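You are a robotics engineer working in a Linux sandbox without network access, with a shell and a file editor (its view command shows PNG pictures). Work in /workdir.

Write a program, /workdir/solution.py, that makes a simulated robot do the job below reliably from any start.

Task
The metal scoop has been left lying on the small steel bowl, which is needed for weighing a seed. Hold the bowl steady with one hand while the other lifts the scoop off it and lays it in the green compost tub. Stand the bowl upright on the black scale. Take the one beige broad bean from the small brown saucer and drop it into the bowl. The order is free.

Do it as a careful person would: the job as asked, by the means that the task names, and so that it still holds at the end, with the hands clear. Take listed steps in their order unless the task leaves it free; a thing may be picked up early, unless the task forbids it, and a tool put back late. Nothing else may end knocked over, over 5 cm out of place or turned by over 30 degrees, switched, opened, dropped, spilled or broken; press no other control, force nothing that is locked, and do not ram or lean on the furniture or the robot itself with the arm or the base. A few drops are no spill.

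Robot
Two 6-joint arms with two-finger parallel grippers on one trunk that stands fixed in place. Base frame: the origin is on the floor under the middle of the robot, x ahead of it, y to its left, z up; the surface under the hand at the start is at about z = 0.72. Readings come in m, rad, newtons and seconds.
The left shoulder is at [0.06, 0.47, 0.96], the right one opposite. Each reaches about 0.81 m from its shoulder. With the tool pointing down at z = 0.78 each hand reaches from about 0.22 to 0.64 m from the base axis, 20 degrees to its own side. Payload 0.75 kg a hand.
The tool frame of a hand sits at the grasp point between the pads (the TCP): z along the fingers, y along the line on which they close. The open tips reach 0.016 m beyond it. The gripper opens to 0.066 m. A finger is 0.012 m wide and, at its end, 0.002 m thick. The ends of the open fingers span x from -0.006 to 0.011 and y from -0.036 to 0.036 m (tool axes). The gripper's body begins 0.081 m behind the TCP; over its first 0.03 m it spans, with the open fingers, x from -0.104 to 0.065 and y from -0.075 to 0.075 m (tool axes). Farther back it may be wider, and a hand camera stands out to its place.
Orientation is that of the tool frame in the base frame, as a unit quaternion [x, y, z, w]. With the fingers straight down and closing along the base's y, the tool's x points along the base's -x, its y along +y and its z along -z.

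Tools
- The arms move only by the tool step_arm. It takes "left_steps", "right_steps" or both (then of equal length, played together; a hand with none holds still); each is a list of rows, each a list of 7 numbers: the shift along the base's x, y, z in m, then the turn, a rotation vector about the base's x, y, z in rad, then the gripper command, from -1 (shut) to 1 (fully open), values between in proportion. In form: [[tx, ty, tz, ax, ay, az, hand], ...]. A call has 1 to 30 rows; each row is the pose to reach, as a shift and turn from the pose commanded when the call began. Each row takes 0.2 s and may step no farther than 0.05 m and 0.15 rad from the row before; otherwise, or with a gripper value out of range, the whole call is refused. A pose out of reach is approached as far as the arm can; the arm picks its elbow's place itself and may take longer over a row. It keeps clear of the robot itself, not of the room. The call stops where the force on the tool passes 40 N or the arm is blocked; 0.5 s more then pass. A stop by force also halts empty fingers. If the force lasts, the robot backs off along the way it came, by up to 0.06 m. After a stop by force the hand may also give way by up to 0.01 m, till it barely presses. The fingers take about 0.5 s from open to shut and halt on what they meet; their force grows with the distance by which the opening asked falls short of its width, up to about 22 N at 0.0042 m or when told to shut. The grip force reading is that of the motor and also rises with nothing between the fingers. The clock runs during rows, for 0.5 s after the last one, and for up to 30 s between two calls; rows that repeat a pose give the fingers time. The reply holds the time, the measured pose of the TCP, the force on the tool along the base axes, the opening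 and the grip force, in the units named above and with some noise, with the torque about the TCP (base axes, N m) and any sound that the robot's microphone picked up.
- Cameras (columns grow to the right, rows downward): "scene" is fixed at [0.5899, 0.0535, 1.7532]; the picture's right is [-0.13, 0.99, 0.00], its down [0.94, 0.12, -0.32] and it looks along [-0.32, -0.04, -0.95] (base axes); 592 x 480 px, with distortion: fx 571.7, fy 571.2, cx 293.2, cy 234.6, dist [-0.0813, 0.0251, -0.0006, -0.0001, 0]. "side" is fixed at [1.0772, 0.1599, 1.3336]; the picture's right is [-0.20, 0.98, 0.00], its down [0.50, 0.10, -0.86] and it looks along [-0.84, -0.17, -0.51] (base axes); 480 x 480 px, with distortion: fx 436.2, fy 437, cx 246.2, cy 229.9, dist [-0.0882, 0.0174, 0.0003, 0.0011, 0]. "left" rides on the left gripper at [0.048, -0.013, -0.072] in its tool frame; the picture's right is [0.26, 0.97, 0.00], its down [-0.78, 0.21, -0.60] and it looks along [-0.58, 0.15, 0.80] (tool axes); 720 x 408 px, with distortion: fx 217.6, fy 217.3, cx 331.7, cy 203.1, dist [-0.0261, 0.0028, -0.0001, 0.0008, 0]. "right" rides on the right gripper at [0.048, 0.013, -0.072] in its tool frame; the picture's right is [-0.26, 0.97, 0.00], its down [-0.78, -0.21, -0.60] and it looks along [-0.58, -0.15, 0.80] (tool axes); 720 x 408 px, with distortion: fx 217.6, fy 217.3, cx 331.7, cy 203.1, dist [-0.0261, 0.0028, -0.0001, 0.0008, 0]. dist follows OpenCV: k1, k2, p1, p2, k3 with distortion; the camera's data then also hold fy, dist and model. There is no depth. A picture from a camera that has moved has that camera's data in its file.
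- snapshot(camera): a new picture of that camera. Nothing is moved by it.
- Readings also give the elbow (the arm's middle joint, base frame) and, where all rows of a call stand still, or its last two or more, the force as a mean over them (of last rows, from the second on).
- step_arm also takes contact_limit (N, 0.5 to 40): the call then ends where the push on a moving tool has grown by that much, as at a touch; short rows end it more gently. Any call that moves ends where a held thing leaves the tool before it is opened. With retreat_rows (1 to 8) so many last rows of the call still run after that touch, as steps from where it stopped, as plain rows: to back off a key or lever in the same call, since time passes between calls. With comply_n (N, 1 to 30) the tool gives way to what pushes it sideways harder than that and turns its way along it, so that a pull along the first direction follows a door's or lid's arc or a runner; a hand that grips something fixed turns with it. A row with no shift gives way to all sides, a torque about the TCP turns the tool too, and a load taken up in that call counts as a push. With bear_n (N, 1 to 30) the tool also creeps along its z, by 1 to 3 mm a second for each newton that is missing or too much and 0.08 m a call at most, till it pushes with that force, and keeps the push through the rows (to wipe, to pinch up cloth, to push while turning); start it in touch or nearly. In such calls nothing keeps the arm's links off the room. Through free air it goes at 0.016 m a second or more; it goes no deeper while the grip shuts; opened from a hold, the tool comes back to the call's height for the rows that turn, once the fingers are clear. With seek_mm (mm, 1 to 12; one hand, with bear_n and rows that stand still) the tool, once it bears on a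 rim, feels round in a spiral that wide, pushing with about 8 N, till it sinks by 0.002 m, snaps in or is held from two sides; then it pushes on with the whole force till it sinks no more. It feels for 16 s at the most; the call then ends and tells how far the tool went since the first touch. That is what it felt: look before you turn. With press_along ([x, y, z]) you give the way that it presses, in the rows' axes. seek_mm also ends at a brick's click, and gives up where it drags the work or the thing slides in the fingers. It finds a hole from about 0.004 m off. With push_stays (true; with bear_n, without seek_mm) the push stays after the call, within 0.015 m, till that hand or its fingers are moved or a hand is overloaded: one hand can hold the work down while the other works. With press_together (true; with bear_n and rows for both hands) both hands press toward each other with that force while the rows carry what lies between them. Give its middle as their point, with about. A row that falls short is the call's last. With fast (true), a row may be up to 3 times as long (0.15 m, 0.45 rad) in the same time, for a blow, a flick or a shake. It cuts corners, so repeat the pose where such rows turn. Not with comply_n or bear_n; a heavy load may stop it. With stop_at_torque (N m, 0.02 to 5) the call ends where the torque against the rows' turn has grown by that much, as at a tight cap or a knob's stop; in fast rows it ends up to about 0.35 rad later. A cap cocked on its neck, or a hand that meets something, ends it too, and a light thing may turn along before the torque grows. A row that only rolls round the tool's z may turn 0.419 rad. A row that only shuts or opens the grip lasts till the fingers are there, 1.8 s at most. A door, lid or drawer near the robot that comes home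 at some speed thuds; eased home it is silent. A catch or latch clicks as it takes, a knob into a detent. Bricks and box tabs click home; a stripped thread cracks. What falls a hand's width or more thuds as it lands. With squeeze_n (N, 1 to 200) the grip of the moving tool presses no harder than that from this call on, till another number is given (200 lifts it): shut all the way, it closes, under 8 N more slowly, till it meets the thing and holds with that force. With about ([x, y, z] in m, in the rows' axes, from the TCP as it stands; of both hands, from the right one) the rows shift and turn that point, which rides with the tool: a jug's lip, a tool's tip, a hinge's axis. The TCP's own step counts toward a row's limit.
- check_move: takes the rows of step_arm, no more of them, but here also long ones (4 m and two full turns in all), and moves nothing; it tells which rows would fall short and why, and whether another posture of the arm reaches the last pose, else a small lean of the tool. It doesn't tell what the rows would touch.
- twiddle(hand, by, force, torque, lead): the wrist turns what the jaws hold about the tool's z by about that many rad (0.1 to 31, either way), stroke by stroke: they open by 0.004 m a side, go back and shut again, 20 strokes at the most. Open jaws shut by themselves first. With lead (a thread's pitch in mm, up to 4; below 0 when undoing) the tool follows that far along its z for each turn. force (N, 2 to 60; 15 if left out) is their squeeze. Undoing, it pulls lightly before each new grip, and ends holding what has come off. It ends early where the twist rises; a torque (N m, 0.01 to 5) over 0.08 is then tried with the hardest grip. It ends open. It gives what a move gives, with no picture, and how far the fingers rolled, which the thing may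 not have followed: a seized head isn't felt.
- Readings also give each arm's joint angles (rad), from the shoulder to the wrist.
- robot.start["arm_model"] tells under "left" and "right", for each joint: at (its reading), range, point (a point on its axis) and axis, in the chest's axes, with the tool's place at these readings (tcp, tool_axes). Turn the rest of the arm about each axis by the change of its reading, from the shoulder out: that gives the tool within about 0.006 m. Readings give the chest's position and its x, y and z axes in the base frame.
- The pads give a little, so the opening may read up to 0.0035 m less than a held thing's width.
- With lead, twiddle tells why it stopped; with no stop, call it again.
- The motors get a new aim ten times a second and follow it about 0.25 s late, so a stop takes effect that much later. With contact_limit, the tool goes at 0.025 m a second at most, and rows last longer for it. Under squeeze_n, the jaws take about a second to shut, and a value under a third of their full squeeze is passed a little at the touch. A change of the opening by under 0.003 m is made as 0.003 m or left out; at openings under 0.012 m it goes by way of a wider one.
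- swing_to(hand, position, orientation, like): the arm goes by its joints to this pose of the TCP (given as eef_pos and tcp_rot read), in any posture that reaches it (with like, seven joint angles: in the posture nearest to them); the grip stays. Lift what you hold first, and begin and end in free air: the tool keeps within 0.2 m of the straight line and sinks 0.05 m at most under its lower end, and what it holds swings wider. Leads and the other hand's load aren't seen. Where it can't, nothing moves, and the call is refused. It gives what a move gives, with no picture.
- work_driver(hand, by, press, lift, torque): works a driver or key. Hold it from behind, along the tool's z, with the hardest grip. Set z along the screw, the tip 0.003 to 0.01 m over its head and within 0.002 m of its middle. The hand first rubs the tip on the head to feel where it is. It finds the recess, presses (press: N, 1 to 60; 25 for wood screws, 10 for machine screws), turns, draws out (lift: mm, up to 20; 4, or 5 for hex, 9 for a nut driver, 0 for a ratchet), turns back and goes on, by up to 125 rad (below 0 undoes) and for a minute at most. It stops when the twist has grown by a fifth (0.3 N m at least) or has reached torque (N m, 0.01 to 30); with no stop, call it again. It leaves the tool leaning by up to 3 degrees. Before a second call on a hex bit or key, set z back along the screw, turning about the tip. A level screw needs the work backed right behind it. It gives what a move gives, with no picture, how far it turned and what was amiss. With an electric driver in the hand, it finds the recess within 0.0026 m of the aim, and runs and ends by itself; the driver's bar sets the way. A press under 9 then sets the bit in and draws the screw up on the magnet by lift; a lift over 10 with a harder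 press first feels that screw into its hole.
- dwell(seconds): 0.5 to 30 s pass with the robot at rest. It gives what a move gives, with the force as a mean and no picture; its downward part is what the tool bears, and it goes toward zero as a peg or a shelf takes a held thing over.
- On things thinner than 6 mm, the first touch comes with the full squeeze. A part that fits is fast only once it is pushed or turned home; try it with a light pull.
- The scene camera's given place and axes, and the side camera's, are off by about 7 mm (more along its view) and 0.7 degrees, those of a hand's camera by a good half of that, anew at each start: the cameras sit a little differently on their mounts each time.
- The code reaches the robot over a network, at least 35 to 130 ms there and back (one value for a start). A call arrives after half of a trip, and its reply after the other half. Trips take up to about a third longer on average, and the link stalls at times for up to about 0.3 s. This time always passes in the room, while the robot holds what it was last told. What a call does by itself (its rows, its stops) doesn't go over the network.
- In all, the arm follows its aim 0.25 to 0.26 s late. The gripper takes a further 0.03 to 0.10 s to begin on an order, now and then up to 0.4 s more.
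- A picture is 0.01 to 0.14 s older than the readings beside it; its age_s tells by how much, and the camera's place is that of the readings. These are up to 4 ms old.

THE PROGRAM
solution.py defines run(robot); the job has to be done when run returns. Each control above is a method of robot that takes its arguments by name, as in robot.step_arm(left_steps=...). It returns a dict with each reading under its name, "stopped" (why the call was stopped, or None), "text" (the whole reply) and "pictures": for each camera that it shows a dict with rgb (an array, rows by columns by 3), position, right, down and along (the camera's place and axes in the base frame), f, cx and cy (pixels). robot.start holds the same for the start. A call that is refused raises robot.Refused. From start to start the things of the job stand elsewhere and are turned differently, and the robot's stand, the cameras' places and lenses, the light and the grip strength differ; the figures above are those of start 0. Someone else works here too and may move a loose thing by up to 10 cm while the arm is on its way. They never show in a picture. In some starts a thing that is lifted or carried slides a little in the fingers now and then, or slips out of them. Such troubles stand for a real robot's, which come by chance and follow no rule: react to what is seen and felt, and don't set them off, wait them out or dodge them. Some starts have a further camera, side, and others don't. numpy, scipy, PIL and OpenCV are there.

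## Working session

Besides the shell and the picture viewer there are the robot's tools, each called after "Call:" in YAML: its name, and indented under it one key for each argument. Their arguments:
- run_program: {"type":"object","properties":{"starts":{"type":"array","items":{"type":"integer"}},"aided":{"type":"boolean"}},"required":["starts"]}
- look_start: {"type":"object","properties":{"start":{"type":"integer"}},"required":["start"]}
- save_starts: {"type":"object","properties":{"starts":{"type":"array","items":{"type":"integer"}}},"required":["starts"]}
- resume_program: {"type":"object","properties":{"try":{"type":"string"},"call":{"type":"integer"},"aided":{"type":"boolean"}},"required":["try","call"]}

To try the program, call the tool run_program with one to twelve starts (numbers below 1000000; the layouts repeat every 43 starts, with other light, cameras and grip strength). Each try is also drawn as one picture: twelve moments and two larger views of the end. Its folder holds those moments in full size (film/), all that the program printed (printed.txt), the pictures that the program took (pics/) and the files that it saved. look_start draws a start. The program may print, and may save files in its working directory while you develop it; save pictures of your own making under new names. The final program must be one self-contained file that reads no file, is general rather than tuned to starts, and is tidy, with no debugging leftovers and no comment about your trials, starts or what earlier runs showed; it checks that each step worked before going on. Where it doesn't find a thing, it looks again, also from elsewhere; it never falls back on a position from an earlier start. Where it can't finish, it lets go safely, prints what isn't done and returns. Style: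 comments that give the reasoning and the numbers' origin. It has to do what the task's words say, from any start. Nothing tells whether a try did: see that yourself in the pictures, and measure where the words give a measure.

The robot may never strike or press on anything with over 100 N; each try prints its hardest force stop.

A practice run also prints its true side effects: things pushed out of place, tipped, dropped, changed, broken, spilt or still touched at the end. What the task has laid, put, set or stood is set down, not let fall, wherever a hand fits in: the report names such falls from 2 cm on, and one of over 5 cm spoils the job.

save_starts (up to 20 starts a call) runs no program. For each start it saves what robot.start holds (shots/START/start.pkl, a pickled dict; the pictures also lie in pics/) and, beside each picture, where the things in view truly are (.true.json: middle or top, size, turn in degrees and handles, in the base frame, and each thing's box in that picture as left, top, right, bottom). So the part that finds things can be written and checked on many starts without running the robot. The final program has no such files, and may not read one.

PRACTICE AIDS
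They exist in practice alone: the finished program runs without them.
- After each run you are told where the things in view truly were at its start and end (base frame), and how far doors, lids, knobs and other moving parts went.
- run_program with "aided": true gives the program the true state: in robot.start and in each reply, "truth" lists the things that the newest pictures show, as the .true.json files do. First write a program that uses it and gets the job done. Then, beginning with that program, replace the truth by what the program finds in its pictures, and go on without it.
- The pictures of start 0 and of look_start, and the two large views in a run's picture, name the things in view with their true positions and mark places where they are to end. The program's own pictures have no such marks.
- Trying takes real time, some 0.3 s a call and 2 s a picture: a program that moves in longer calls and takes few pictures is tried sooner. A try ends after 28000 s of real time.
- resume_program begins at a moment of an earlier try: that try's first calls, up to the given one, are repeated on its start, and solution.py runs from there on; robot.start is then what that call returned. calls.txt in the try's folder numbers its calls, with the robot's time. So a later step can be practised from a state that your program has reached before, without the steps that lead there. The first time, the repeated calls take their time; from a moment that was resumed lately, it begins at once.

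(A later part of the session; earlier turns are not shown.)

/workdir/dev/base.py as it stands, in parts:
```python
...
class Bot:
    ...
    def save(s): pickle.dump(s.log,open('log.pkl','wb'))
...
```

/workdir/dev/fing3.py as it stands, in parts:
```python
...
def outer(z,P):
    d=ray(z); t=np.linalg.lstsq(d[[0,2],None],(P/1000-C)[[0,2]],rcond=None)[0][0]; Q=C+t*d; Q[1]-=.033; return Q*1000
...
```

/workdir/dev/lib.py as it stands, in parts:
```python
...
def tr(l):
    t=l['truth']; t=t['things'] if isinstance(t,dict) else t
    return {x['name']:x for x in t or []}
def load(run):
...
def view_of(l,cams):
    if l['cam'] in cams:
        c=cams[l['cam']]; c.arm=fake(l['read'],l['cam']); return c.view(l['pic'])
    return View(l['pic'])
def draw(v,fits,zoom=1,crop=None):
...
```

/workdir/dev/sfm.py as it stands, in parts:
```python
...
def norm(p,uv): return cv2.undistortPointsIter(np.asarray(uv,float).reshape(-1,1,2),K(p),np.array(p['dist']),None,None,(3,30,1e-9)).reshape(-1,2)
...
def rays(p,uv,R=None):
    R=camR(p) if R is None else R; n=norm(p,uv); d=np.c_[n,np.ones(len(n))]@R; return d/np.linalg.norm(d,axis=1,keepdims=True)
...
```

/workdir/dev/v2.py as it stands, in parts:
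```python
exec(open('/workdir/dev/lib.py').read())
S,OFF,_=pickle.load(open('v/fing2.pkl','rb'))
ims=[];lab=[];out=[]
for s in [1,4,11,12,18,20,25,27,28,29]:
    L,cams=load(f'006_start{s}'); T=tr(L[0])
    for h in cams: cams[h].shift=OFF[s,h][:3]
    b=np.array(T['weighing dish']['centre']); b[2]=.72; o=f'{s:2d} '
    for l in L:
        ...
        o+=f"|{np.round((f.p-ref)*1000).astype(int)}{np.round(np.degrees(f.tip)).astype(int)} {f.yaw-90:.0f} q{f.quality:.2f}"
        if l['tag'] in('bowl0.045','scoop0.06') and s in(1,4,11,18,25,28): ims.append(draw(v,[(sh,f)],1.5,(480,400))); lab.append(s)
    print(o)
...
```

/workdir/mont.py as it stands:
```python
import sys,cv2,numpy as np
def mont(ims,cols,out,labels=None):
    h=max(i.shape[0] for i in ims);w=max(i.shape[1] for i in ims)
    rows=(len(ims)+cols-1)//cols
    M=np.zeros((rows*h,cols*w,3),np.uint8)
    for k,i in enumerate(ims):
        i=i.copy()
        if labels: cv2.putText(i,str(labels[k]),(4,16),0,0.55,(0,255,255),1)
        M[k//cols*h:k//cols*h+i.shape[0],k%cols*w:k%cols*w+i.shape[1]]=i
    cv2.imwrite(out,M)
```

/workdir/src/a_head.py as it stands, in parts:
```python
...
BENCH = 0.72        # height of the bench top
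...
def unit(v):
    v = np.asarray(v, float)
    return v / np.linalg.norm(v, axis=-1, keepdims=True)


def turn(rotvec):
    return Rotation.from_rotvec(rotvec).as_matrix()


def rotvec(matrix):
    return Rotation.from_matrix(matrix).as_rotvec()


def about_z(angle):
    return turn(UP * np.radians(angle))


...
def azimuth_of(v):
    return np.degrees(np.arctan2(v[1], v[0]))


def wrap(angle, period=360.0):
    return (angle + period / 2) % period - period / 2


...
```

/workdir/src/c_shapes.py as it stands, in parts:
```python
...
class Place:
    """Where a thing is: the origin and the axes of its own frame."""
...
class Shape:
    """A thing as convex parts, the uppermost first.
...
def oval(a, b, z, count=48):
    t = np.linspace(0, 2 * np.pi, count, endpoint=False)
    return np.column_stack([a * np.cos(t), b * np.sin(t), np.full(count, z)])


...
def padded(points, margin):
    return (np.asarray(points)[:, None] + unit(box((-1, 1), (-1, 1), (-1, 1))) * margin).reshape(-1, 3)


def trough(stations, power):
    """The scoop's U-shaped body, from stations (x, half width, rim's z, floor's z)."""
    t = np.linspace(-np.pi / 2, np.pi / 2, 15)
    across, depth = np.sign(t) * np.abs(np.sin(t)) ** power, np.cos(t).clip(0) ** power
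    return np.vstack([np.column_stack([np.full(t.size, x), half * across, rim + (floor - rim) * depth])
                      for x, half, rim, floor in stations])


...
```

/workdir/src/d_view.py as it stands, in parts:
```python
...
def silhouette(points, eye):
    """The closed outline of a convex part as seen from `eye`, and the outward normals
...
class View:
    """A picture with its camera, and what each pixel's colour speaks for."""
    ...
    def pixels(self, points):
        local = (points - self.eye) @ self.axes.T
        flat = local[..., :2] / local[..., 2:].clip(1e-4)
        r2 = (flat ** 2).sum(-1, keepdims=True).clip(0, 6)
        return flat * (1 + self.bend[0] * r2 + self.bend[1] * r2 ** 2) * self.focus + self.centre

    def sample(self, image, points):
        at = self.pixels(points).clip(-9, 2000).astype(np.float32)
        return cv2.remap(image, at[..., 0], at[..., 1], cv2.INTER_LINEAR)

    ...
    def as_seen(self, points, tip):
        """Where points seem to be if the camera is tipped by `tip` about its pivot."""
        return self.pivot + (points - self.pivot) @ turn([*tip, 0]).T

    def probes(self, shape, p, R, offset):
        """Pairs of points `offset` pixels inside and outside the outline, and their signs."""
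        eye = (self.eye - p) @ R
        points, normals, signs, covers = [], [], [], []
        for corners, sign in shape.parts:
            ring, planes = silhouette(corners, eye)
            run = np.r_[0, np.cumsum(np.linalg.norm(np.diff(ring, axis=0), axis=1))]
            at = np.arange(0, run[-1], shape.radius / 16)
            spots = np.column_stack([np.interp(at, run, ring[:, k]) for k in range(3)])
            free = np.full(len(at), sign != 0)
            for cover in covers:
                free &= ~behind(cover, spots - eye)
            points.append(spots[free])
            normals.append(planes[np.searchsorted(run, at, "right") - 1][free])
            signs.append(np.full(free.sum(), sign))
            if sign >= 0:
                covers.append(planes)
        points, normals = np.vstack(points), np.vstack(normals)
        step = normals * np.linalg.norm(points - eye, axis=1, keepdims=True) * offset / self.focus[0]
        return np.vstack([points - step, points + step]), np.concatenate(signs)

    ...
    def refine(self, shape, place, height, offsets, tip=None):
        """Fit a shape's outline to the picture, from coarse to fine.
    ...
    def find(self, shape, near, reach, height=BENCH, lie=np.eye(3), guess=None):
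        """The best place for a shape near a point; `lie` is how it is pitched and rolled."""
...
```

View /workdir/v/a.png

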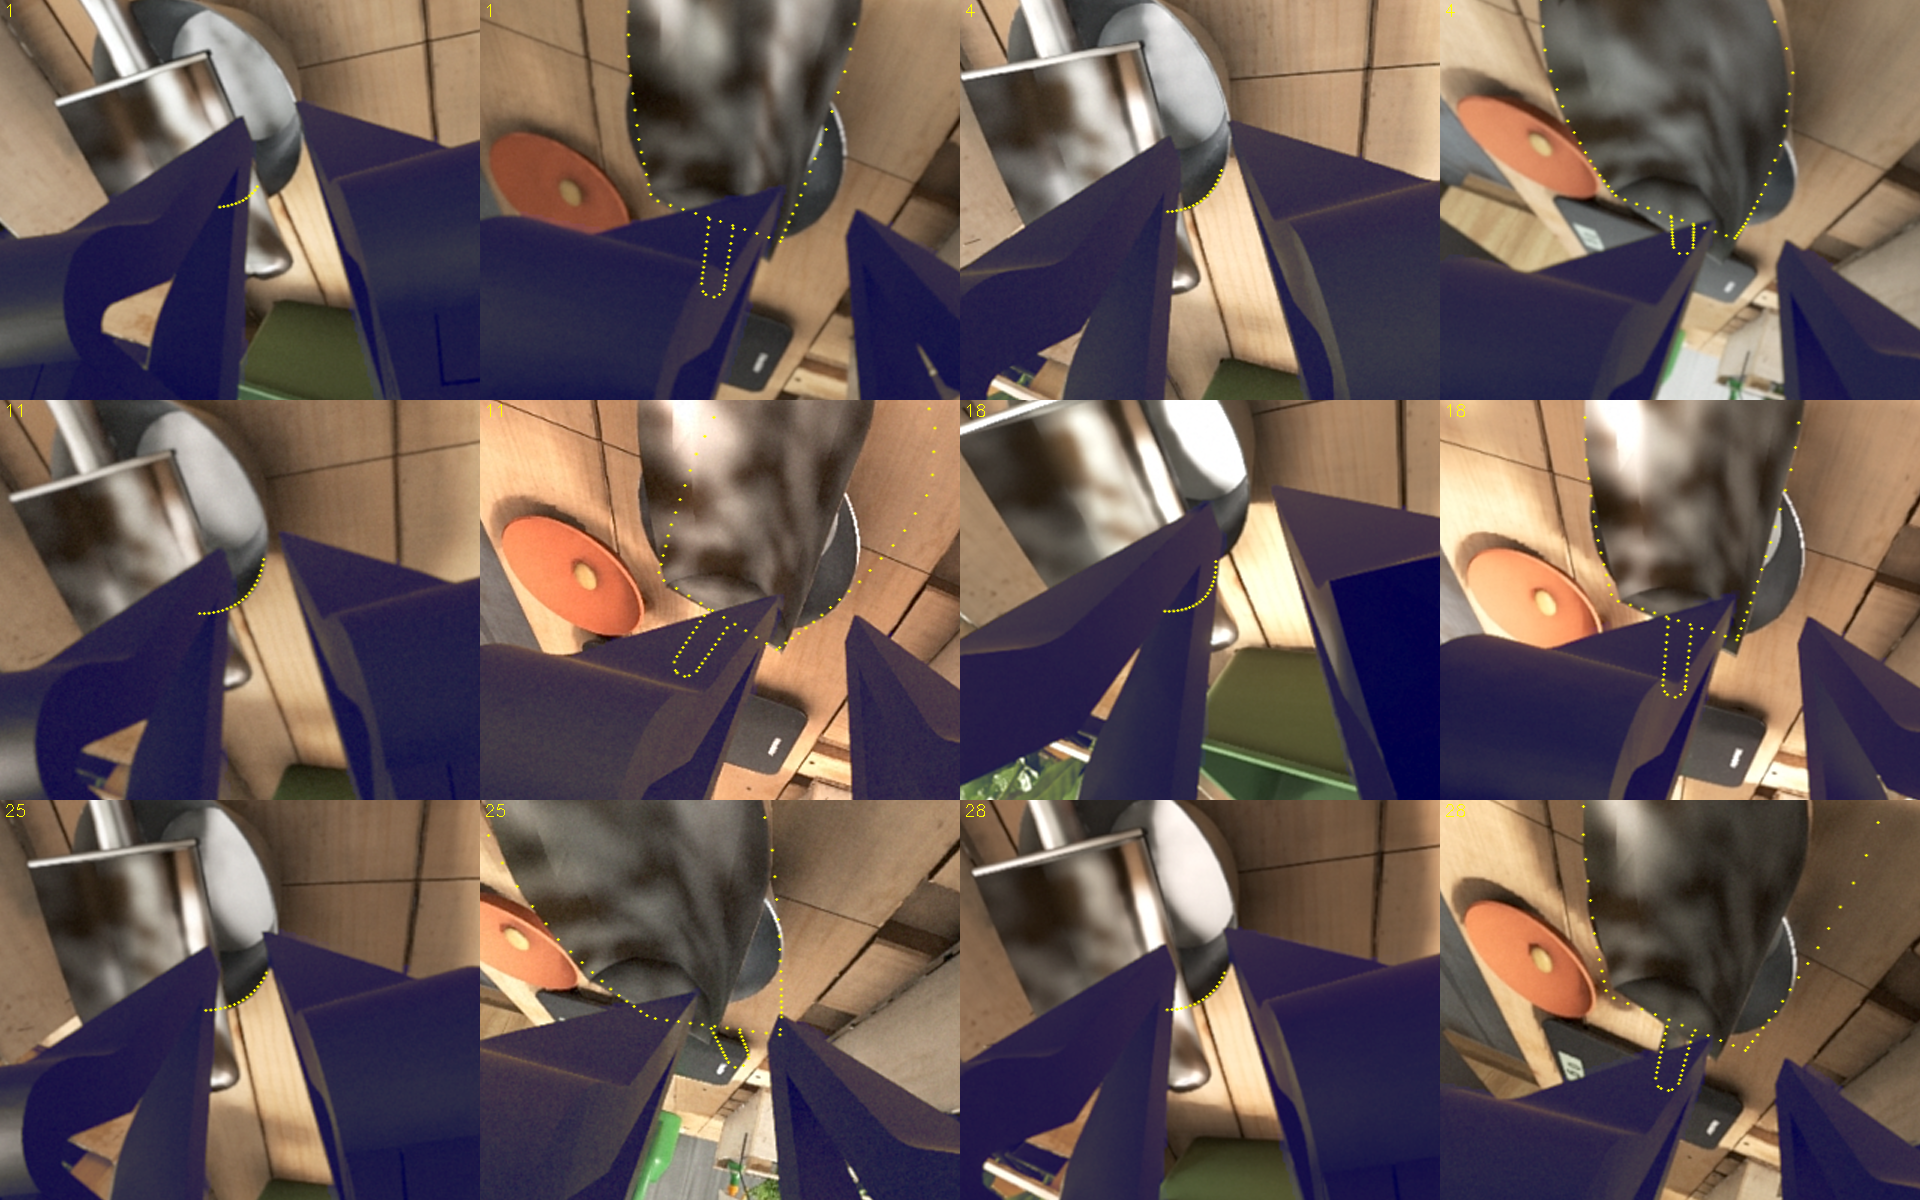

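```bash
cd /workdir && python - <<'E'
exec(open('/workdir/dev/lib.py').read())
ims=[];lab=[]
def crop(run,tag,cam,c,w=300,h=200):
    L=pickle.load(open(glob.glob(f'runs/{run}/log.pkl')[0],'rb'))
    l=[l for l in L if l['tag']==tag and l['cam']==cam][0]; T=tr(l)
    v=View(l['pic'])
    if c is None: c=v.pixels(np.array(T['compost scoop']['centre']))
    x0=int(np.clip(c[0]-w/2,0,720-w)); y0=int(np.clip(c[1]-h/2,0,408-h))
    im=l['pic']['rgb'][y0:y0+h,x0:x0+w,::-1]; im=(255*(im/255.)**.7).astype(np.uint8)
    ims.append(cv2.resize(im,None,fx=2,fy=2,interpolation=cv2.INTER_CUBIC)); lab.append(f'{run} {tag}')
crop('008*','bowl13','right',None); crop('008*','bowl45','right',None); crop('008*','laid','left',None)
crop('006_start1','scale','right',None); crop('006_start25','scoop0.13','left',None); crop('006_start25','bean15','right',None)
mont(ims,3,'v/a.png',lab)
E
```

```text
(no output)
```

View /workdir/v/a.png

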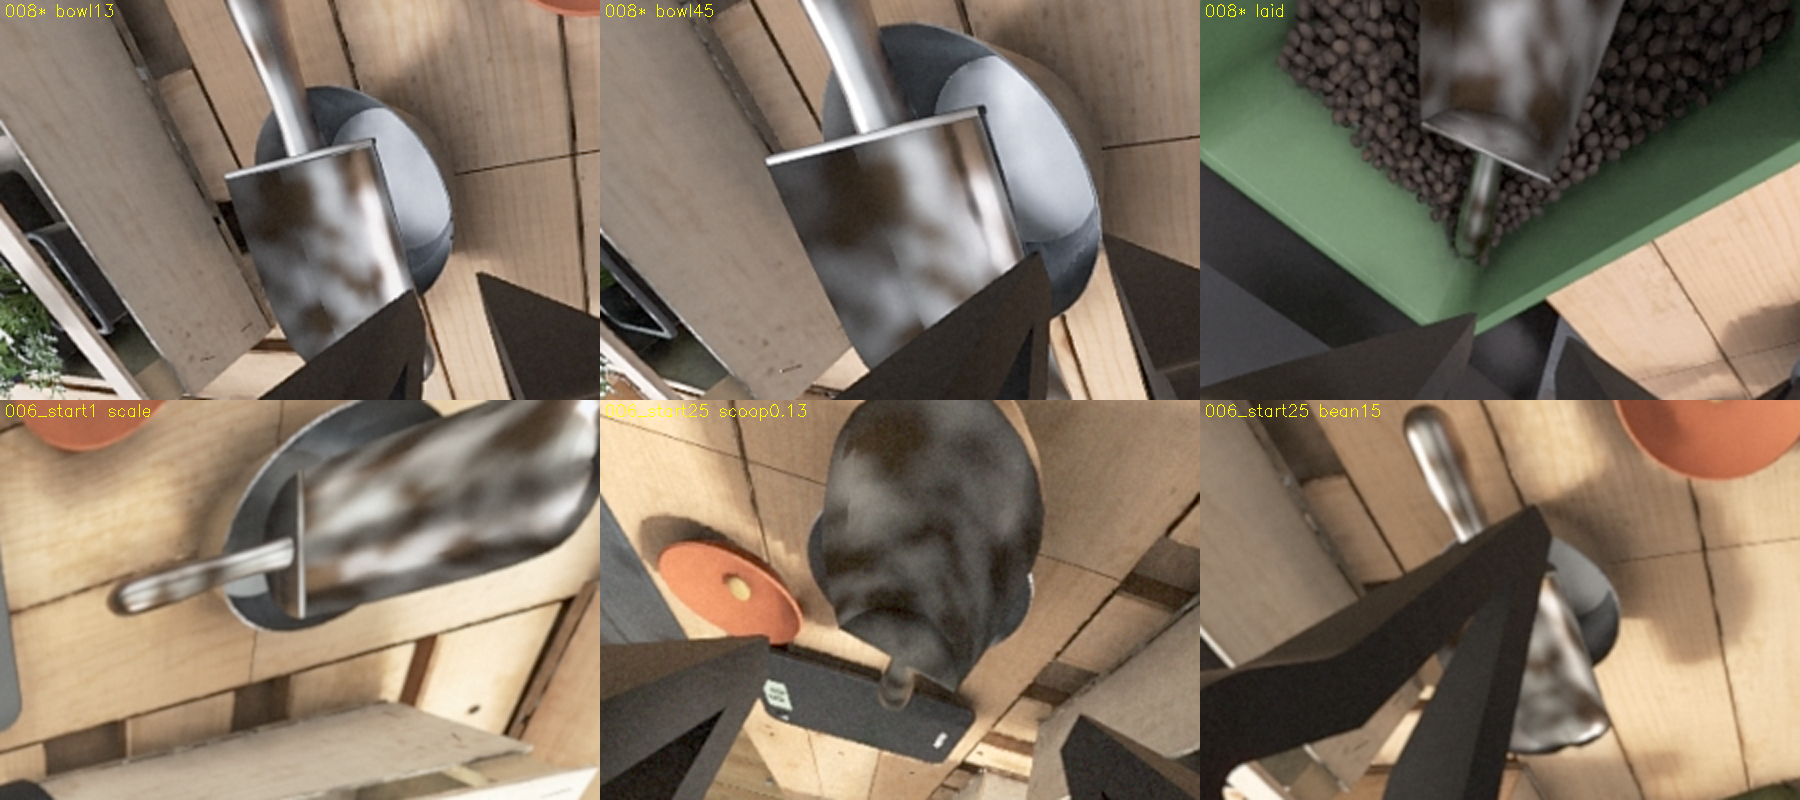

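```bash
cd /workdir && python - <<'E'
import re
s=open('src/d_view.py').read()
old=s[s.index("            run = np.r_[0, np.cumsum(np.linalg.norm(np.diff(ring"):s.index("            free = np.full(len(at), sign != 0)")]
new='''            rays = unit(ring - eye)
            run = np.r_[0, np.cumsum(np.linalg.norm(np.diff(rays, axis=0), axis=1))]
            at = np.arange(0, run[-1], min(shape.radius / np.linalg.norm(eye) / 16, 0.035))
            nearness = np.interp(at, run, 1 / np.linalg.norm(ring - eye, axis=1))
            spots = eye + np.column_stack([np.interp(at, run, rays[:, k]) for k in range(3)]) / nearness[:, None]
'''
s=s.replace(old,new); open('src/d_view.py','w').write(s)
E
cat > dev/shape.py <<'E'
exec(open('/workdir/dev/lib.py').read())
from scipy.optimize import least_squares
from scipy.sparse import lil_matrix
_,OFF,_=pickle.load(open('v/fing2.pkl','rb'))
XS=[0.015,0.05,0.075,0.093,0.104]
def build(S):
    S=S/1000
    st=[(S[0],S[1],S[2],S[3])]+[(x,*S[4+3*i:7+3*i]) for i,x in enumerate(XS)]+[(S[19],0.005,S[20]+.0005,S[20]-.0005)]
    T=trough(st,S[21]*10); H=rod([(S[0],S[22],S[23]),(S[24]+.0095,S[25],S[26]),(S[24]+.003,S[25]*.73,S[26]+.0005),(S[24],0.001,S[26]+.001)])
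    return Shape('stack','grey',.06,360,[(ON_BOWL.of(T),1),(ON_BOWL.of(H),1),(oval(S[27],S[27],BOWL_HEIGHT,64),1)])
S=np.array([-21,36,14,-20.5, 37.5,12,-20.5, 38,7,-20.5, 37,1,-20.5, 33,-6,-20, 21,-12,-19, 110,-17, 85, 7,0,-109.5,8.5,9, 54.3])
if os.path.exists('v/S.npy'): S=np.load('v/S.npy')
S0=S.copy()
V=[]
for s in [1,4,11,12,18,20,25,27,28,29]:
    L,cams=load(f'006_start{s}'); T=tr(L[0])
    for h in cams: cams[h].shift=OFF[s,h][:3]
    b=np.array(T['weighing dish']['centre']); b[2]=.72
    for l in L:
        if l['tag'].startswith(('bowl','scoop')) or l['tag'] in('scale','tub','bean15'):
            v=view_of(l,cams); sh=build(S)
            f=v.find(sh,b,.04,guess=Place(b,about_z(90))) if l['tag'] in('scale','tub','bean15') else max([v.refine(sh,Place(b,about_z(90)),BENCH,o) for o in([12,6,3,1.5],[6,3,1.5])],key=lambda f:f.score)
            v.blurred={}
            if f.quality>.4 and abs(wrap(f.yaw-90))<9: V.append([s,l['tag'],v,np.r_[v.as_seen(f.p,f.tip)*1000,rotvec(turn([*f.tip,0])@f.R@about_z(-90))*100],b])
            else: print('skip',s,l['tag'],round(f.quality,2),round(f.yaw))
print(len(V))
def pose(x): return x[:3]/1000,turn(x[3:]/100)@about_z(90)
for rg in (4,3,2,2):
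    sh=build(S); obs=[]
    for s,tag,v,x,b in V:
        p,R=pose(x); O=[]
        img=cv2.GaussianBlur(v.rgb,(0,0),.8); eye=(v.eye-p)@R
        for k in range(3):
            one=Shape('','grey',0,0,[(c,int(j==k)) for j,(c,_) in enumerate(sh.parts[:k+1])]); one.radius=.11
            if k<2: one.parts=[(c if j==k else padded(c,.002),sg) for j,(c,sg) in enumerate(one.parts)]
            pts,sg=v.probes(one,p,R,1.0); n=len(sg); mid=(pts[:n]+pts[n:])/2; st=(pts[n:]-pts[:n])/2
            if n==0: O.append((np.zeros((0,3)))); continue
            d=np.arange(-rg,rg+.01,.2); P=p+(mid[:,None]+st[:,None]*d[None,:,None])@R.T; stp=(st@R.T)[:,None]
            g=np.linalg.norm(v.sample(img,P+stp*.8)-v.sample(img,P-stp*.8),axis=-1); i=g.argmax(1)
            ok=(v.sample(v.seen,P).min(1)>.99)&(g.max(1)>18)&(i>0)&(i<len(d)-1)
            O.append(unit(P[np.arange(n),i]-v.eye)[ok])
        obs.append(O)
    def resv(sh,v,x,O,b):
        p,R=pose(x); eye=(v.eye-p)@R; r=[]
        for (c,_),o in zip(sh.parts,O): r.append(((o@R)@silhouette(c,eye)[1].T).max(1)*217)
        return np.concatenate(r+[x[3:5]/8,[(x[2]-720)/20]])
    def jac_all(S,X):
        sh=build(S); r0=[resv(sh,q[2],x,O,q[4]) for q,x,O in zip(V,X,obs)]
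        JS=[]
        for j in range(len(S)):
            S2=S.copy(); S2[j]+=.2; sh2=build(S2); JS.append([(resv(sh2,q[2],x,O,q[4])-r)/.2 for q,x,O,r in zip(V,X,obs,r0)])
        H=np.eye(len(S))/2.0**2; g=(S-S0)/2.0**2; keep=[]
        for i,(q,x,O,r) in enumerate(zip(V,X,obs,r0)):
            w=1/np.sqrt(1+(r/.6)**2)
            A=np.array([J[i] for J in JS]).T*w[:,None]; B=np.array([(resv(sh,q[2],x+e*.1,O,q[4])-r)/.1 for e in np.eye(6)]).T*w[:,None]; r=r*w
            Bi=np.linalg.inv(B.T@B+1e-3*np.eye(6)); H+=A.T@A-A.T@B@Bi@B.T@A; g+=A.T@r-A.T@B@Bi@B.T@r; keep.append((A,B,Bi,r))
        # gauge: floor at -20.5 and the length centred
        for row,val in ((np.eye(len(S))[19]-np.eye(len(S))[24],219),):
            H+=np.outer(row,row)*10; g+=row*(row@S-val)*10
        dS=-np.linalg.solve(H,g)
        return S+dS,[x-Bi@B.T@(r+A@dS) for x,(A,B,Bi,r) in zip(X,keep)],np.median(np.abs(np.concatenate(r0)))
    X=[q[3] for q in V]
    for it in range(3): S,X,m=jac_all(S,X)
    for q,x in zip(V,X): q[3]=x
    print(rg,round(m,2),S)
np.save('v/S.npy',S)
ims=[];lab=[];last=None
for s,tag,v,x,b in V:
    p,R=pose(x); tip=rotvec(R@about_z(-azimuth_of(R[:,0]))); lv=v.pivot+(p-v.pivot)@turn(tip)
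    if tag[:4] in('bowl','scoo'): print(('\n%d '%s if s!=last else '')+f'{np.round((lv-b)*1000).astype(int)}{np.round(np.degrees(tip[:2])).astype(int)}',end='|'); last=s
    if tag in('bowl0.045','scoop0.06','scoop0.13') and s in(1,11,18,25): ims.append(draw(v,[(build(S),Place(p,R))],1.5,(450,400))); lab.append(s)
mont(ims,4,'v/a.png',lab)
E
rm -f v/S.npy; time python dev/shape.py
```

```text
90
4 0.55 [ -20.5   35.7   14.4  -19.9   37.9   13.4  -18.1   38.1   11.2  -21.2   37.2    5.1  -22.8   33.3   -3.6  -20.6   21.9  -12.   -18.8  109.7  -19.3   86.3    6.5    1.1 -109.1    9.8    6.3   54.4]
3 0.46 [ -20.4   35.7   15.   -20.4   38.1   13.9  -17.7   38.2   12.2  -21.    37.1    6.9  -23.2   33.7   -2.1  -20.9   22.5  -12.   -18.5  109.7  -19.7   86.4    6.1    1.7 -109.1   10.5    5.1   54.6]
2 0.38 [ -20.4   35.9   15.1  -19.9   38.2   14.1  -17.1   38.4   12.5  -21.    37.     7.7  -23.7   33.8   -1.6  -20.7   23.2  -11.7  -18.1  109.6  -19.8   87.     6.     2.2 -109.2   10.9    5.2   54.8]
2 0.37 [ -20.3   36.    15.4  -19.9   38.2   14.2  -17.1   38.4   12.8  -20.    36.9    8.1  -24.    33.7   -1.2  -20.7   23.3  -11.5  -18.1  109.5  -19.6   87.3    6.     2.3 -109.3   11.     5.1   54.8]

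1 [-1  9 15][ 3 -1]|[-9 10  2][ 1 -4]|[-4 12 -1][ 0 -2]|[ 3 -1 -4][-4  1]|[-4 16 -5][-13  -1]|[-8 -3 -2][-4 -5]|
4 [-11  -6   0][ 6 -2]|[-9 -1 -1][ 2 -3]|[-9 -1 -3][ 3 -5]|[ 0 -8  8][ 0 -3]|[  3 -12   1][ 0 -4]|[  2 -10  -1][-3 -3]|
11 [-2 -6  0][ 2 -1]|[-3 -4 -4][ 2 -4]|[-1 -3 -4][ 1 -4]|[ 3  6 -8][-3  1]|[-10   2  -4][-1 -6]|[-9  3 -4][-2 -7]|
12 [-11   5   2][ 3 -3]|[-8 13 -1][ 1 -1]|[-8 14 -3][ 0 -1]|[ 2 -2 -8][-6 -1]|[  1  -3 -11][-9 -1]|[ -4 -10  -8][-4 -5]|
18 [ -4 -11  -2][-1 -2]|[ 1 -8 -2][-2 -3]|[ 2 -8 -3][-1 -4]|[ 5  3 -7][-4  2]|[-5 -7 -6][-1 -3]|[-5 -6 -4][-1 -4]|
20 [-2  7  1][ 2 -4]|[ 8 18  1][-1  2]|[ 6 17  0][0 2]|[13 20 -9][-4  3]|[ 2 32 -5][-13  -1]|[ 2  9 -8][-2 -2]|
25 [-10   0   2][5 4]|[-18  -4 -14][ 3 -6]|[-10  -8  -3][5 0]|[ 7 -8  4][-1  0]|[ 0 -7  5][-1 -4]|[ 2 -7  4][-1 -3]|
27 [-9  5  3][ 4 -7]|[-5 17  2][ 0 -4]|[-7 17 -1][ 1 -6]|[ 4  9 -8][-2  1]|[-12   3  -5][-1 -7]|[-11   2  -3][ 0 -8]|
28 [-14  -6  -4][3 0]|[-10  -6  -6][ 2 -1]|[-8 -7 -5][ 2 -1]|[ -3  -3 -15][-1 -3]|[ -6   3 -17][-4 -5]|[ -7  -6 -16][ 0 -7]|
29 [-13  -5  -5][3 0]|[-8 -6 -6][ 2 -1]|[-8 -6 -6][ 2 -2]|[  6  -3 -10][1 0]|[  1  15 -16][-9  0]|[  0   1 -16][-4 -1]|
real	0m56.879s
user	0m55.404s
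sys	0m1.272s
```

View /workdir/v/a.png

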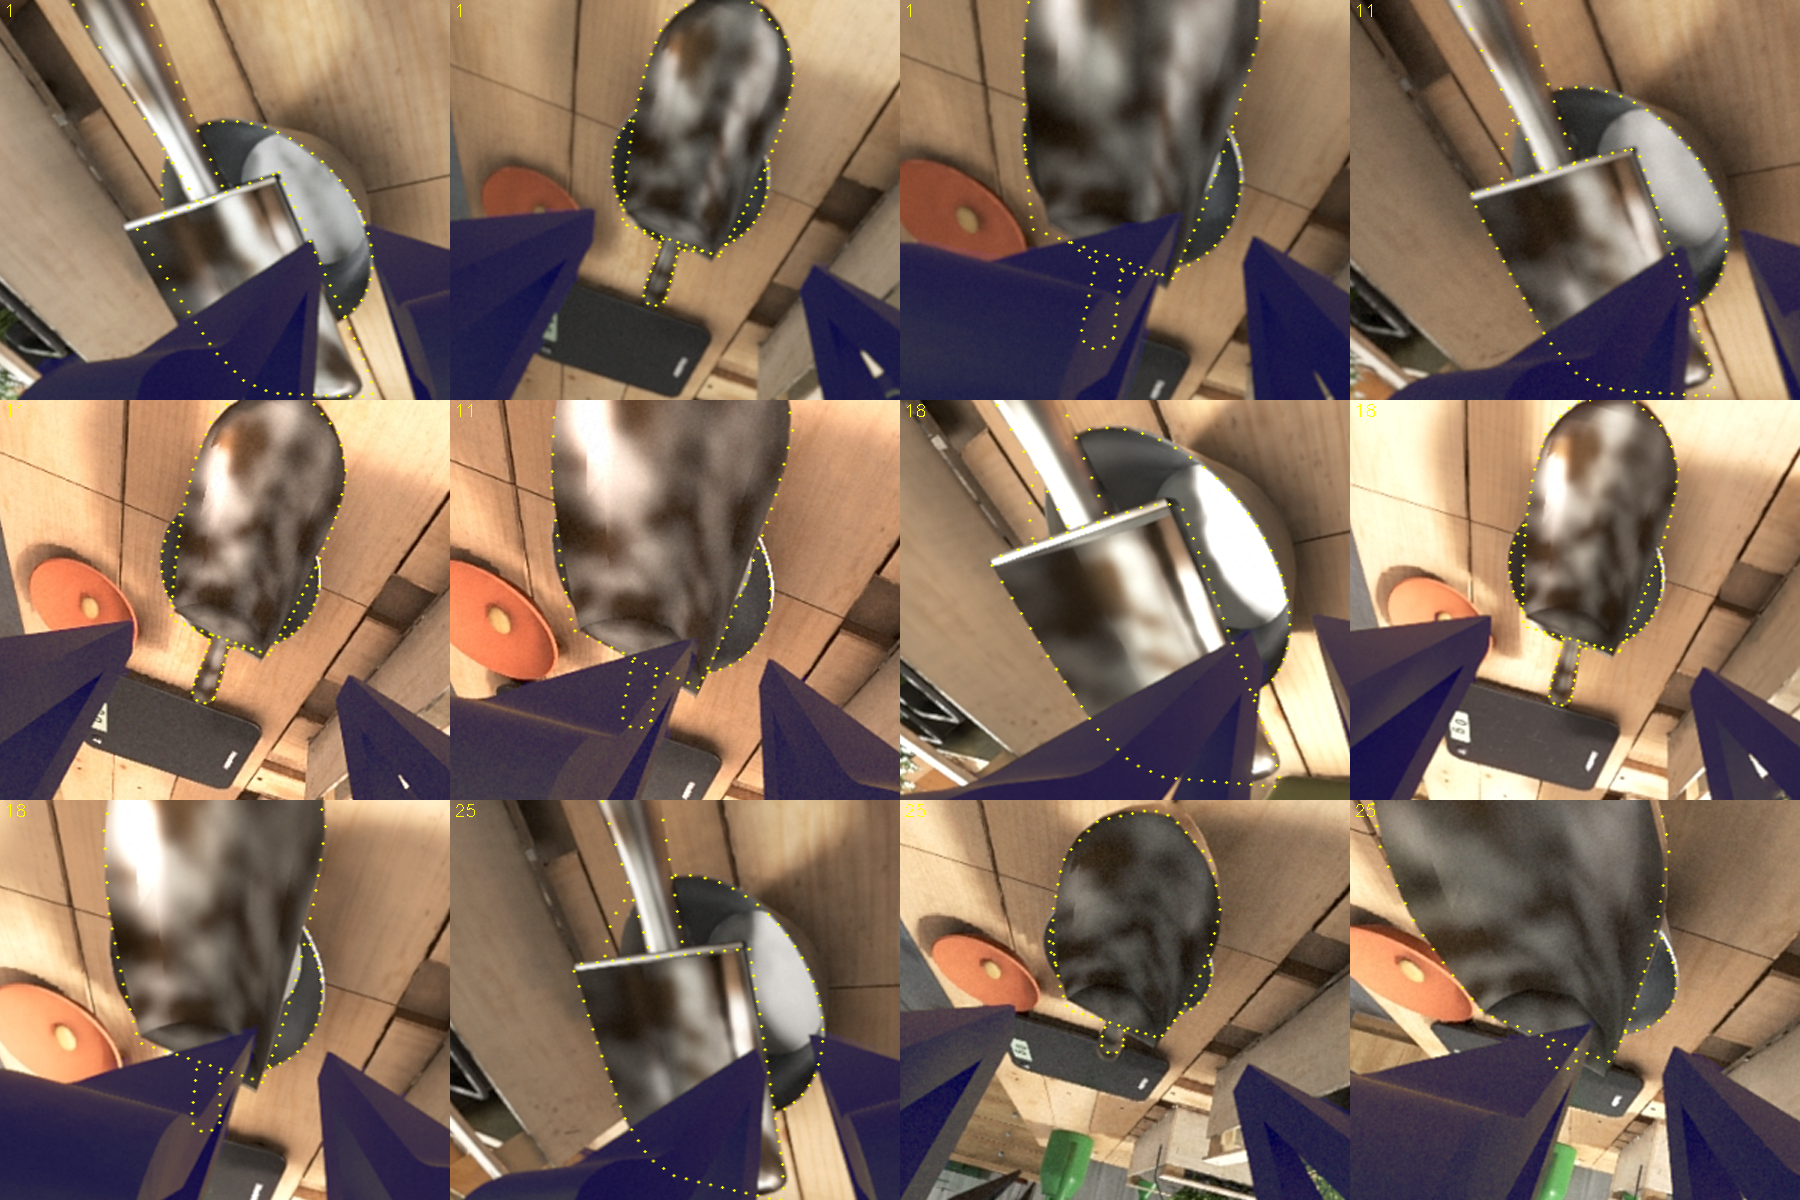

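```bash
cd /workdir && cat > dev/shape.py <<'E'
exec(open('/workdir/dev/lib.py').read())
_,OFF,_=pickle.load(open('v/fing2.pkl','rb'))
XS=[0.015,0.05,0.075,0.093,0.104]
def build(S):
    S=S/1000
    st=[(S[0],S[1],S[2],S[3])]+[(x,*S[4+3*i:7+3*i]) for i,x in enumerate(XS)]+[(S[19],0.005,S[20]+.0005,S[20]-.0005)]
    T=trough(st,S[21]*10); neck=rod([(S[0],S[22],S[23]),(-.045,S[31],S[32])])
    H=rod([(-.045,S[31],S[32]),(-.07,S[33],S[34]),(S[24]+.0095,S[25],S[26]),(S[24]+.003,S[25]*.73,S[26]+.0005),(S[24],0.001,S[26]+.001)])
    P=Place(ON_BOWL.p+[0,S[28],0],turn([0,0,S[30]*10])@ON_BOWL.R@turn([S[29]*10,0,0]))
    return Shape('stack','grey',.06,360,[(P.of(T),1),(P.of(neck),1),(P.of(H),1),(oval(S[27],S[27],BOWL_HEIGHT,64),1)])
S=np.load('v/S.npy')
if len(S)==28: S=np.r_[S,0,0,0,6.5,3.5,8.5,5]; S[[6,9,12]]=-20.5; S[25]=9
G={}
for s in [1,4,11,12,18,20,25,27,28,29]:
    L,cams=load(f'006_start{s}'); T=tr(L[0])
    for h in cams: cams[h].shift=OFF[s,h][:3]
    b=np.array(T['weighing dish']['centre']); b[2]=.72
    for l in L:
        if l['tag'].startswith(('bowl','scoop')) or l['tag'] in('scale','tub','bean15'):
            G.setdefault((s,l['tag'][:4]),dict(views=[],tags=[],b=b))['views'].append(view_of(l,cams)); G[s,l['tag'][:4]]['tags'].append(l['tag'])
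for k,g in list(G.items()):
    v=g['views'][0]; sh=build(S); b=g['b']
    f=v.find(sh,b,.04,guess=Place(b,about_z(90))); v.blurred={}
    if f.quality<.4 or abs(wrap(f.yaw-90))>9: print('skip',k); del G[k]; continue
    g['x']=np.r_[f.p*1000,f.tip*100,np.radians(f.yaw-90)*100,np.zeros(6*len(g['views']))]
def pose(g,x,i):
    v=g['views'][i]; d=x[6+6*i:12+6*i]; tip=(x[3:5]+d[3:5])/100
    return v.as_seen((x[:3]+d[:3])/1000,tip),turn([*tip,0])@about_z(90+np.degrees((x[5]+d[5])/100))
def resg(sh,g,x):
    r=[]
    for i,(v,O) in enumerate(zip(g['views'],g['obs'])):
        p,R=pose(g,x,i); eye=(v.eye-p)@R
        for (c,_),o in zip(sh.parts,O): r.append(((o@R)@silhouette(c,eye)[1].T).max(1)*217)
    return np.concatenate(r)
for rg in (8,6,4,3,3,2.5):
    sh=build(S); S0=S.copy()
    for g in G.values():
      g['obs']=[]
      for i,v in enumerate(g['views']):
        p,R=pose(g,g['x'],i); O=[]; g['obs'].append(O)
        img=cv2.GaussianBlur(v.rgb,(0,0),1.0); grey=cv2.GaussianBlur(v.colours['grey'].astype(np.float32),(0,0),1.0)
        for k in range(4):
            one=Shape('','grey',0,0,[(c if j==k else padded(c,.0015),int(j==k)) for j,(c,_) in enumerate(sh.parts) if j<=k or (k,j)==(1,2)]); one.radius=.11
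            if k==1: one.parts=[one.parts[0],one.parts[2],one.parts[1]]
            pts,sg=v.probes(one,p,R,1.0); n=len(sg); mid=(pts[:n]+pts[n:])/2; st=(pts[n:]-pts[:n])/2
            if n==0: O.append((np.zeros((0,3)))); continue
            d=np.arange(-rg,rg+.01,.2); P=p+(mid[:,None]+st[:,None]*d[None,:,None])@R.T; stp=(st@R.T)[:,None]
            gr=np.linalg.norm(v.sample(img,P+stp*.8)-v.sample(img,P-stp*.8),axis=-1); sc=gr*(1+(v.sample(grey,P-stp*2.5)-v.sample(grey,P+stp*2.5)).clip(-.7,1)); j=sc.argmax(1)
            ok=(v.sample(v.seen,P).min(1)>.99)&(sc.max(1)>20)&(j>0)&(j<len(d)-1)
            O.append(unit(P[np.arange(n),j]-v.eye)[ok])
    for it in range(2):
        sh=build(S); shs=[build(S+e*.2) for e in np.eye(len(S))]
        H=np.eye(len(S))/1.0; gg=(S-S0)/1.0; allr=[]
        for g in G.values():
            x=g['x']; r=resg(sh,g,x); w=1/np.sqrt(1+(r/(rg/4))**2); allr.append(r)
            A=np.array([(resg(s2,g,x)-r)/.2 for s2 in shs]).T*w[:,None]; B=np.array([(resg(sh,g,x+e*.1)-r)/.1 for e in np.eye(len(x))]).T*w[:,None]; r=r*w
            P=np.r_[0,0,1/15,1/6,1/6,0,np.tile([1/1.,1/1.,1/1.,1/.4,1/.4,1/.4],len(g['views']))]**2*2; x0=np.zeros(len(x)); x0[2]=720
            Bi=np.linalg.inv(B.T@B+np.diag(P+1e-3)); br=B.T@r+P*(x-x0); H+=A.T@A-A.T@B@Bi@B.T@A; gg+=A.T@r-A.T@B@Bi@br; g['k']=(Bi,br,B.T@A)
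        E=np.eye(len(S))
        for row,val,wt in [(E[19]-E[24],219,100),(E[27],54.4,100)]+[(E[j],-20.5,5) for j in(3,6,9,12)]:
            H+=np.outer(row,row)*wt; gg+=row*(row@S-val)*wt
        dS=-np.linalg.solve(H,gg); S=S+dS
        for g in G.values(): Bi,br,BA=g['k']; g['x']=g['x']-Bi@(br+BA@dS)
    print(rg,np.median(np.abs(np.concatenate(allr))).round(2),S)
np.save('v/S.npy',S)
ims=[];lab=[]
for (s,t),g in G.items():
    x=g['x']
    if t in('bowl','scoo'): print(s,t,x[:3]-g['b']*1000,np.degrees(x[3:6]/100),'dev',x[6:].reshape(-1,6)[:,:3].ravel())
    for i,(v,tag) in enumerate(zip(g['views'],g['tags'])):
        if tag in('bowl0.045','scoop0.06') and s in(1,11,18,25): ims.append(draw(v,[(build(S),Place(*pose(g,x,i)))],1.5,(450,400))); lab.append(s)
mont(ims,4,'v/a.png',lab)
pickle.dump({k:(g['x'],g['tags']) for k,g in G.items()},open('v/groups.pkl','wb'))
E
time python dev/shape.py
```

```text
skip (29, 'scal')
8 1.04 [ -20.8   35.3   15.2  -19.9   37.7   15.8  -20.3   38.6   13.   -20.    35.9    8.9  -20.6   32.7    1.3  -20.7   22.4  -10.8  -16.6  109.9  -17.    88.5    5.5    6.1 -109.1    9.4    4.9   54.6
   -1.3  -10.7    0.7    5.4    5.     8.8    4.7]
6 0.69 [ -20.6   35.1   14.8  -19.9   37.4   16.3  -20.2   38.2   13.4  -20.4   35.9    9.   -20.4   32.7    1.4  -19.4   21.6  -10.   -15.4  110.1  -14.9   91.1    5.1    6.7 -108.9   10.1    4.9   54.6
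   -1.9  -17.1    1.5    4.8    6.3    9.2    4.4]
4 0.51 [ -20.4   35.1   14.5  -19.8   37.    16.3  -20.2   37.8   13.7  -20.5   36.     9.   -20.4   32.6    0.8  -18.4   21.    -9.9  -14.7  110.1  -14.1   93.3    5.1    6.8 -108.9   10.2    5.3   54.6
   -2.2  -20.3    2.3    4.6    6.7    9.5    4.5]
3 0.42 [ -20.2   35.    14.4  -20.    36.9   15.9  -20.2   37.7   13.9  -20.5   36.1    9.   -20.4   32.7    0.4  -17.8   20.9   -9.6  -14.2  110.   -13.6   95.     5.4    6.  -109.    10.3    5.8   54.5
   -2.3  -21.5    3.1    4.7    6.9    9.6    4.4]
3 0.4 [ -20.2   35.    14.4  -20.2   36.8   15.6  -20.2   37.5   13.9  -20.5   36.1    9.   -20.4   32.8   -0.1  -17.5   20.7   -9.8  -13.9  109.9  -13.6   96.8    5.8    5.4 -109.1   10.4    6.3   54.5
   -2.3  -22.     3.4    4.7    6.9    9.7    4.5]
2.5 0.34 [ -20.2   35.    14.4  -20.2   36.9   15.3  -20.3   37.4   14.   -20.5   36.2    8.7  -20.5   32.9   -0.2  -17.2   20.8   -9.5  -13.8  110.   -13.3   98.2    5.8    5.2 -109.    10.4    6.6   54.5
   -2.3  -22.2    3.8    4.8    7.     9.7    4.6]
1 bowl [ 0.9 10.9  9. ] [ 1.9 -0.3  4.3] dev [ 0.4  0.5  0.4 -1.3 -1.  -1.2  0.9  0.5  0.9]
1 scoo [-2.4 -2.8  1. ] [-2.1 -0.9 -4.8] dev [-0.4 -0.1  0.   0.2  0.1  0.1  0.2  0.  -0.1]
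4 bowl [-4.3 -1.6 -1.3] [ 3.5  0.5 -3.1] dev [-0.2  0.5 -0.   0.1 -0.4 -0.   0.1 -0.1  0.1]
4 scoo [0.  0.4 8.9] [-1.  -2.6 -2.9] dev [-0.5 -0.7 -0.3  0.3  0.2 -0.2  0.2  0.5  0.6]
11 bowl [ 2.2 -2.6 -2.7] [-0.1  0.8  0.2] dev [-0.  -0.  -0.  -0.1 -0.  -0.   0.1  0.   0. ]
11 scoo [-1.3  3.9 -1.9] [-0.9 -0.7 -5.6] dev [-0.6 -0.3  0.1  0.2  0.2 -0.1  0.4  0.1 -0. ]
12 bowl [-8.6 12.5 -1. ] [ 0.2 -1.8  0.9] dev [ 0.7 -0.7  0.5 -0.3  0.4 -0.1 -0.4  0.3 -0.4]
12 scoo [-1.7 -7.6 -1.4] [-3.1 -2.7 -2.1] dev [-0.3  0.2  0.2  0.2 -0.1 -0.1  0.1 -0.  -0.1]
18 bowl [ 5.9 -7.7 -0.8] [-2.3  1.7 -0.8] dev [-0.6  0.2 -0.3  0.4  0.   0.2  0.2 -0.3  0.1]
18 scoo [-1.3  0.5  0.2] [-1.8 -0.2 -0.8] dev [-0.2  0.3 -0.4  0.2 -0.1  0.1  0.1 -0.2  0.2]
20 bowl [ 2.6 16.3  0.7] [-1.3 -1.6 -0.1] dev [ 0.5 -0.3  0.3 -0.2  0.3  0.1 -0.4 -0.  -0.4]
20 scoo [ 6.6 11.9 -2.7] [-0.9  1.  -0.5] dev [ 0.2  0.3 -0.2  0.  -0.   0.  -0.3 -0.3  0.1]
25 bowl [-10.4  -0.8  -3.7] [ 4.9  3.4 -4.2] dev [-0.3  0.1 -0.4  0.6 -0.   0.4 -0.2 -0.1 -0.1]
25 scoo [ 3.8  0.5 11.5] [-0.3  0.2  0.2] dev [ 0.6 -0.4  0.3 -0.4 -0.1  0.  -0.3  0.4 -0.3]
27 bowl [-5.6 16.3  1.8] [-0.2 -4.5 -1.1] dev [ 0.9 -0.7  0.9 -0.5  0.8 -0.  -0.4 -0.1 -0.8]
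27 scoo [-2.3  4.2 -2.6] [ 0.2 -1.2 -5.6] dev [-0.2 -0.2 -0.2 -0.   0.2  0.   0.2  0.   0.2]
28 bowl [-6.7 -5.7 -6.2] [ 2.5  2.5 -0.9] dev [-0.6  0.9  0.2  0.9 -0.7  0.1 -0.4 -0.2 -0.3]
28 scoo [-6.3 -2.4 -8.9] [ 0.9 -4.9 -6. ] dev [-1.  -0.3  0.1  0.3  0.2 -0.   0.7  0.2 -0.1]
29 bowl [-3.8 -5.8 -4.8] [ 2.7  3.2 -1.8] dev [-0.5  1.  -0.1  0.2 -0.5  0.1  0.4 -0.5  0. ]
29 scoo [-1.6 -0.1 -5.6] [ 1.1 -2.2 -1.8] dev [ 0.  -0.  -0.3 -0.1  0.1  0.2  0.  -0.1  0.1]
real	1m9.165s
user	1m7.866s
sys	0m1.161s
```

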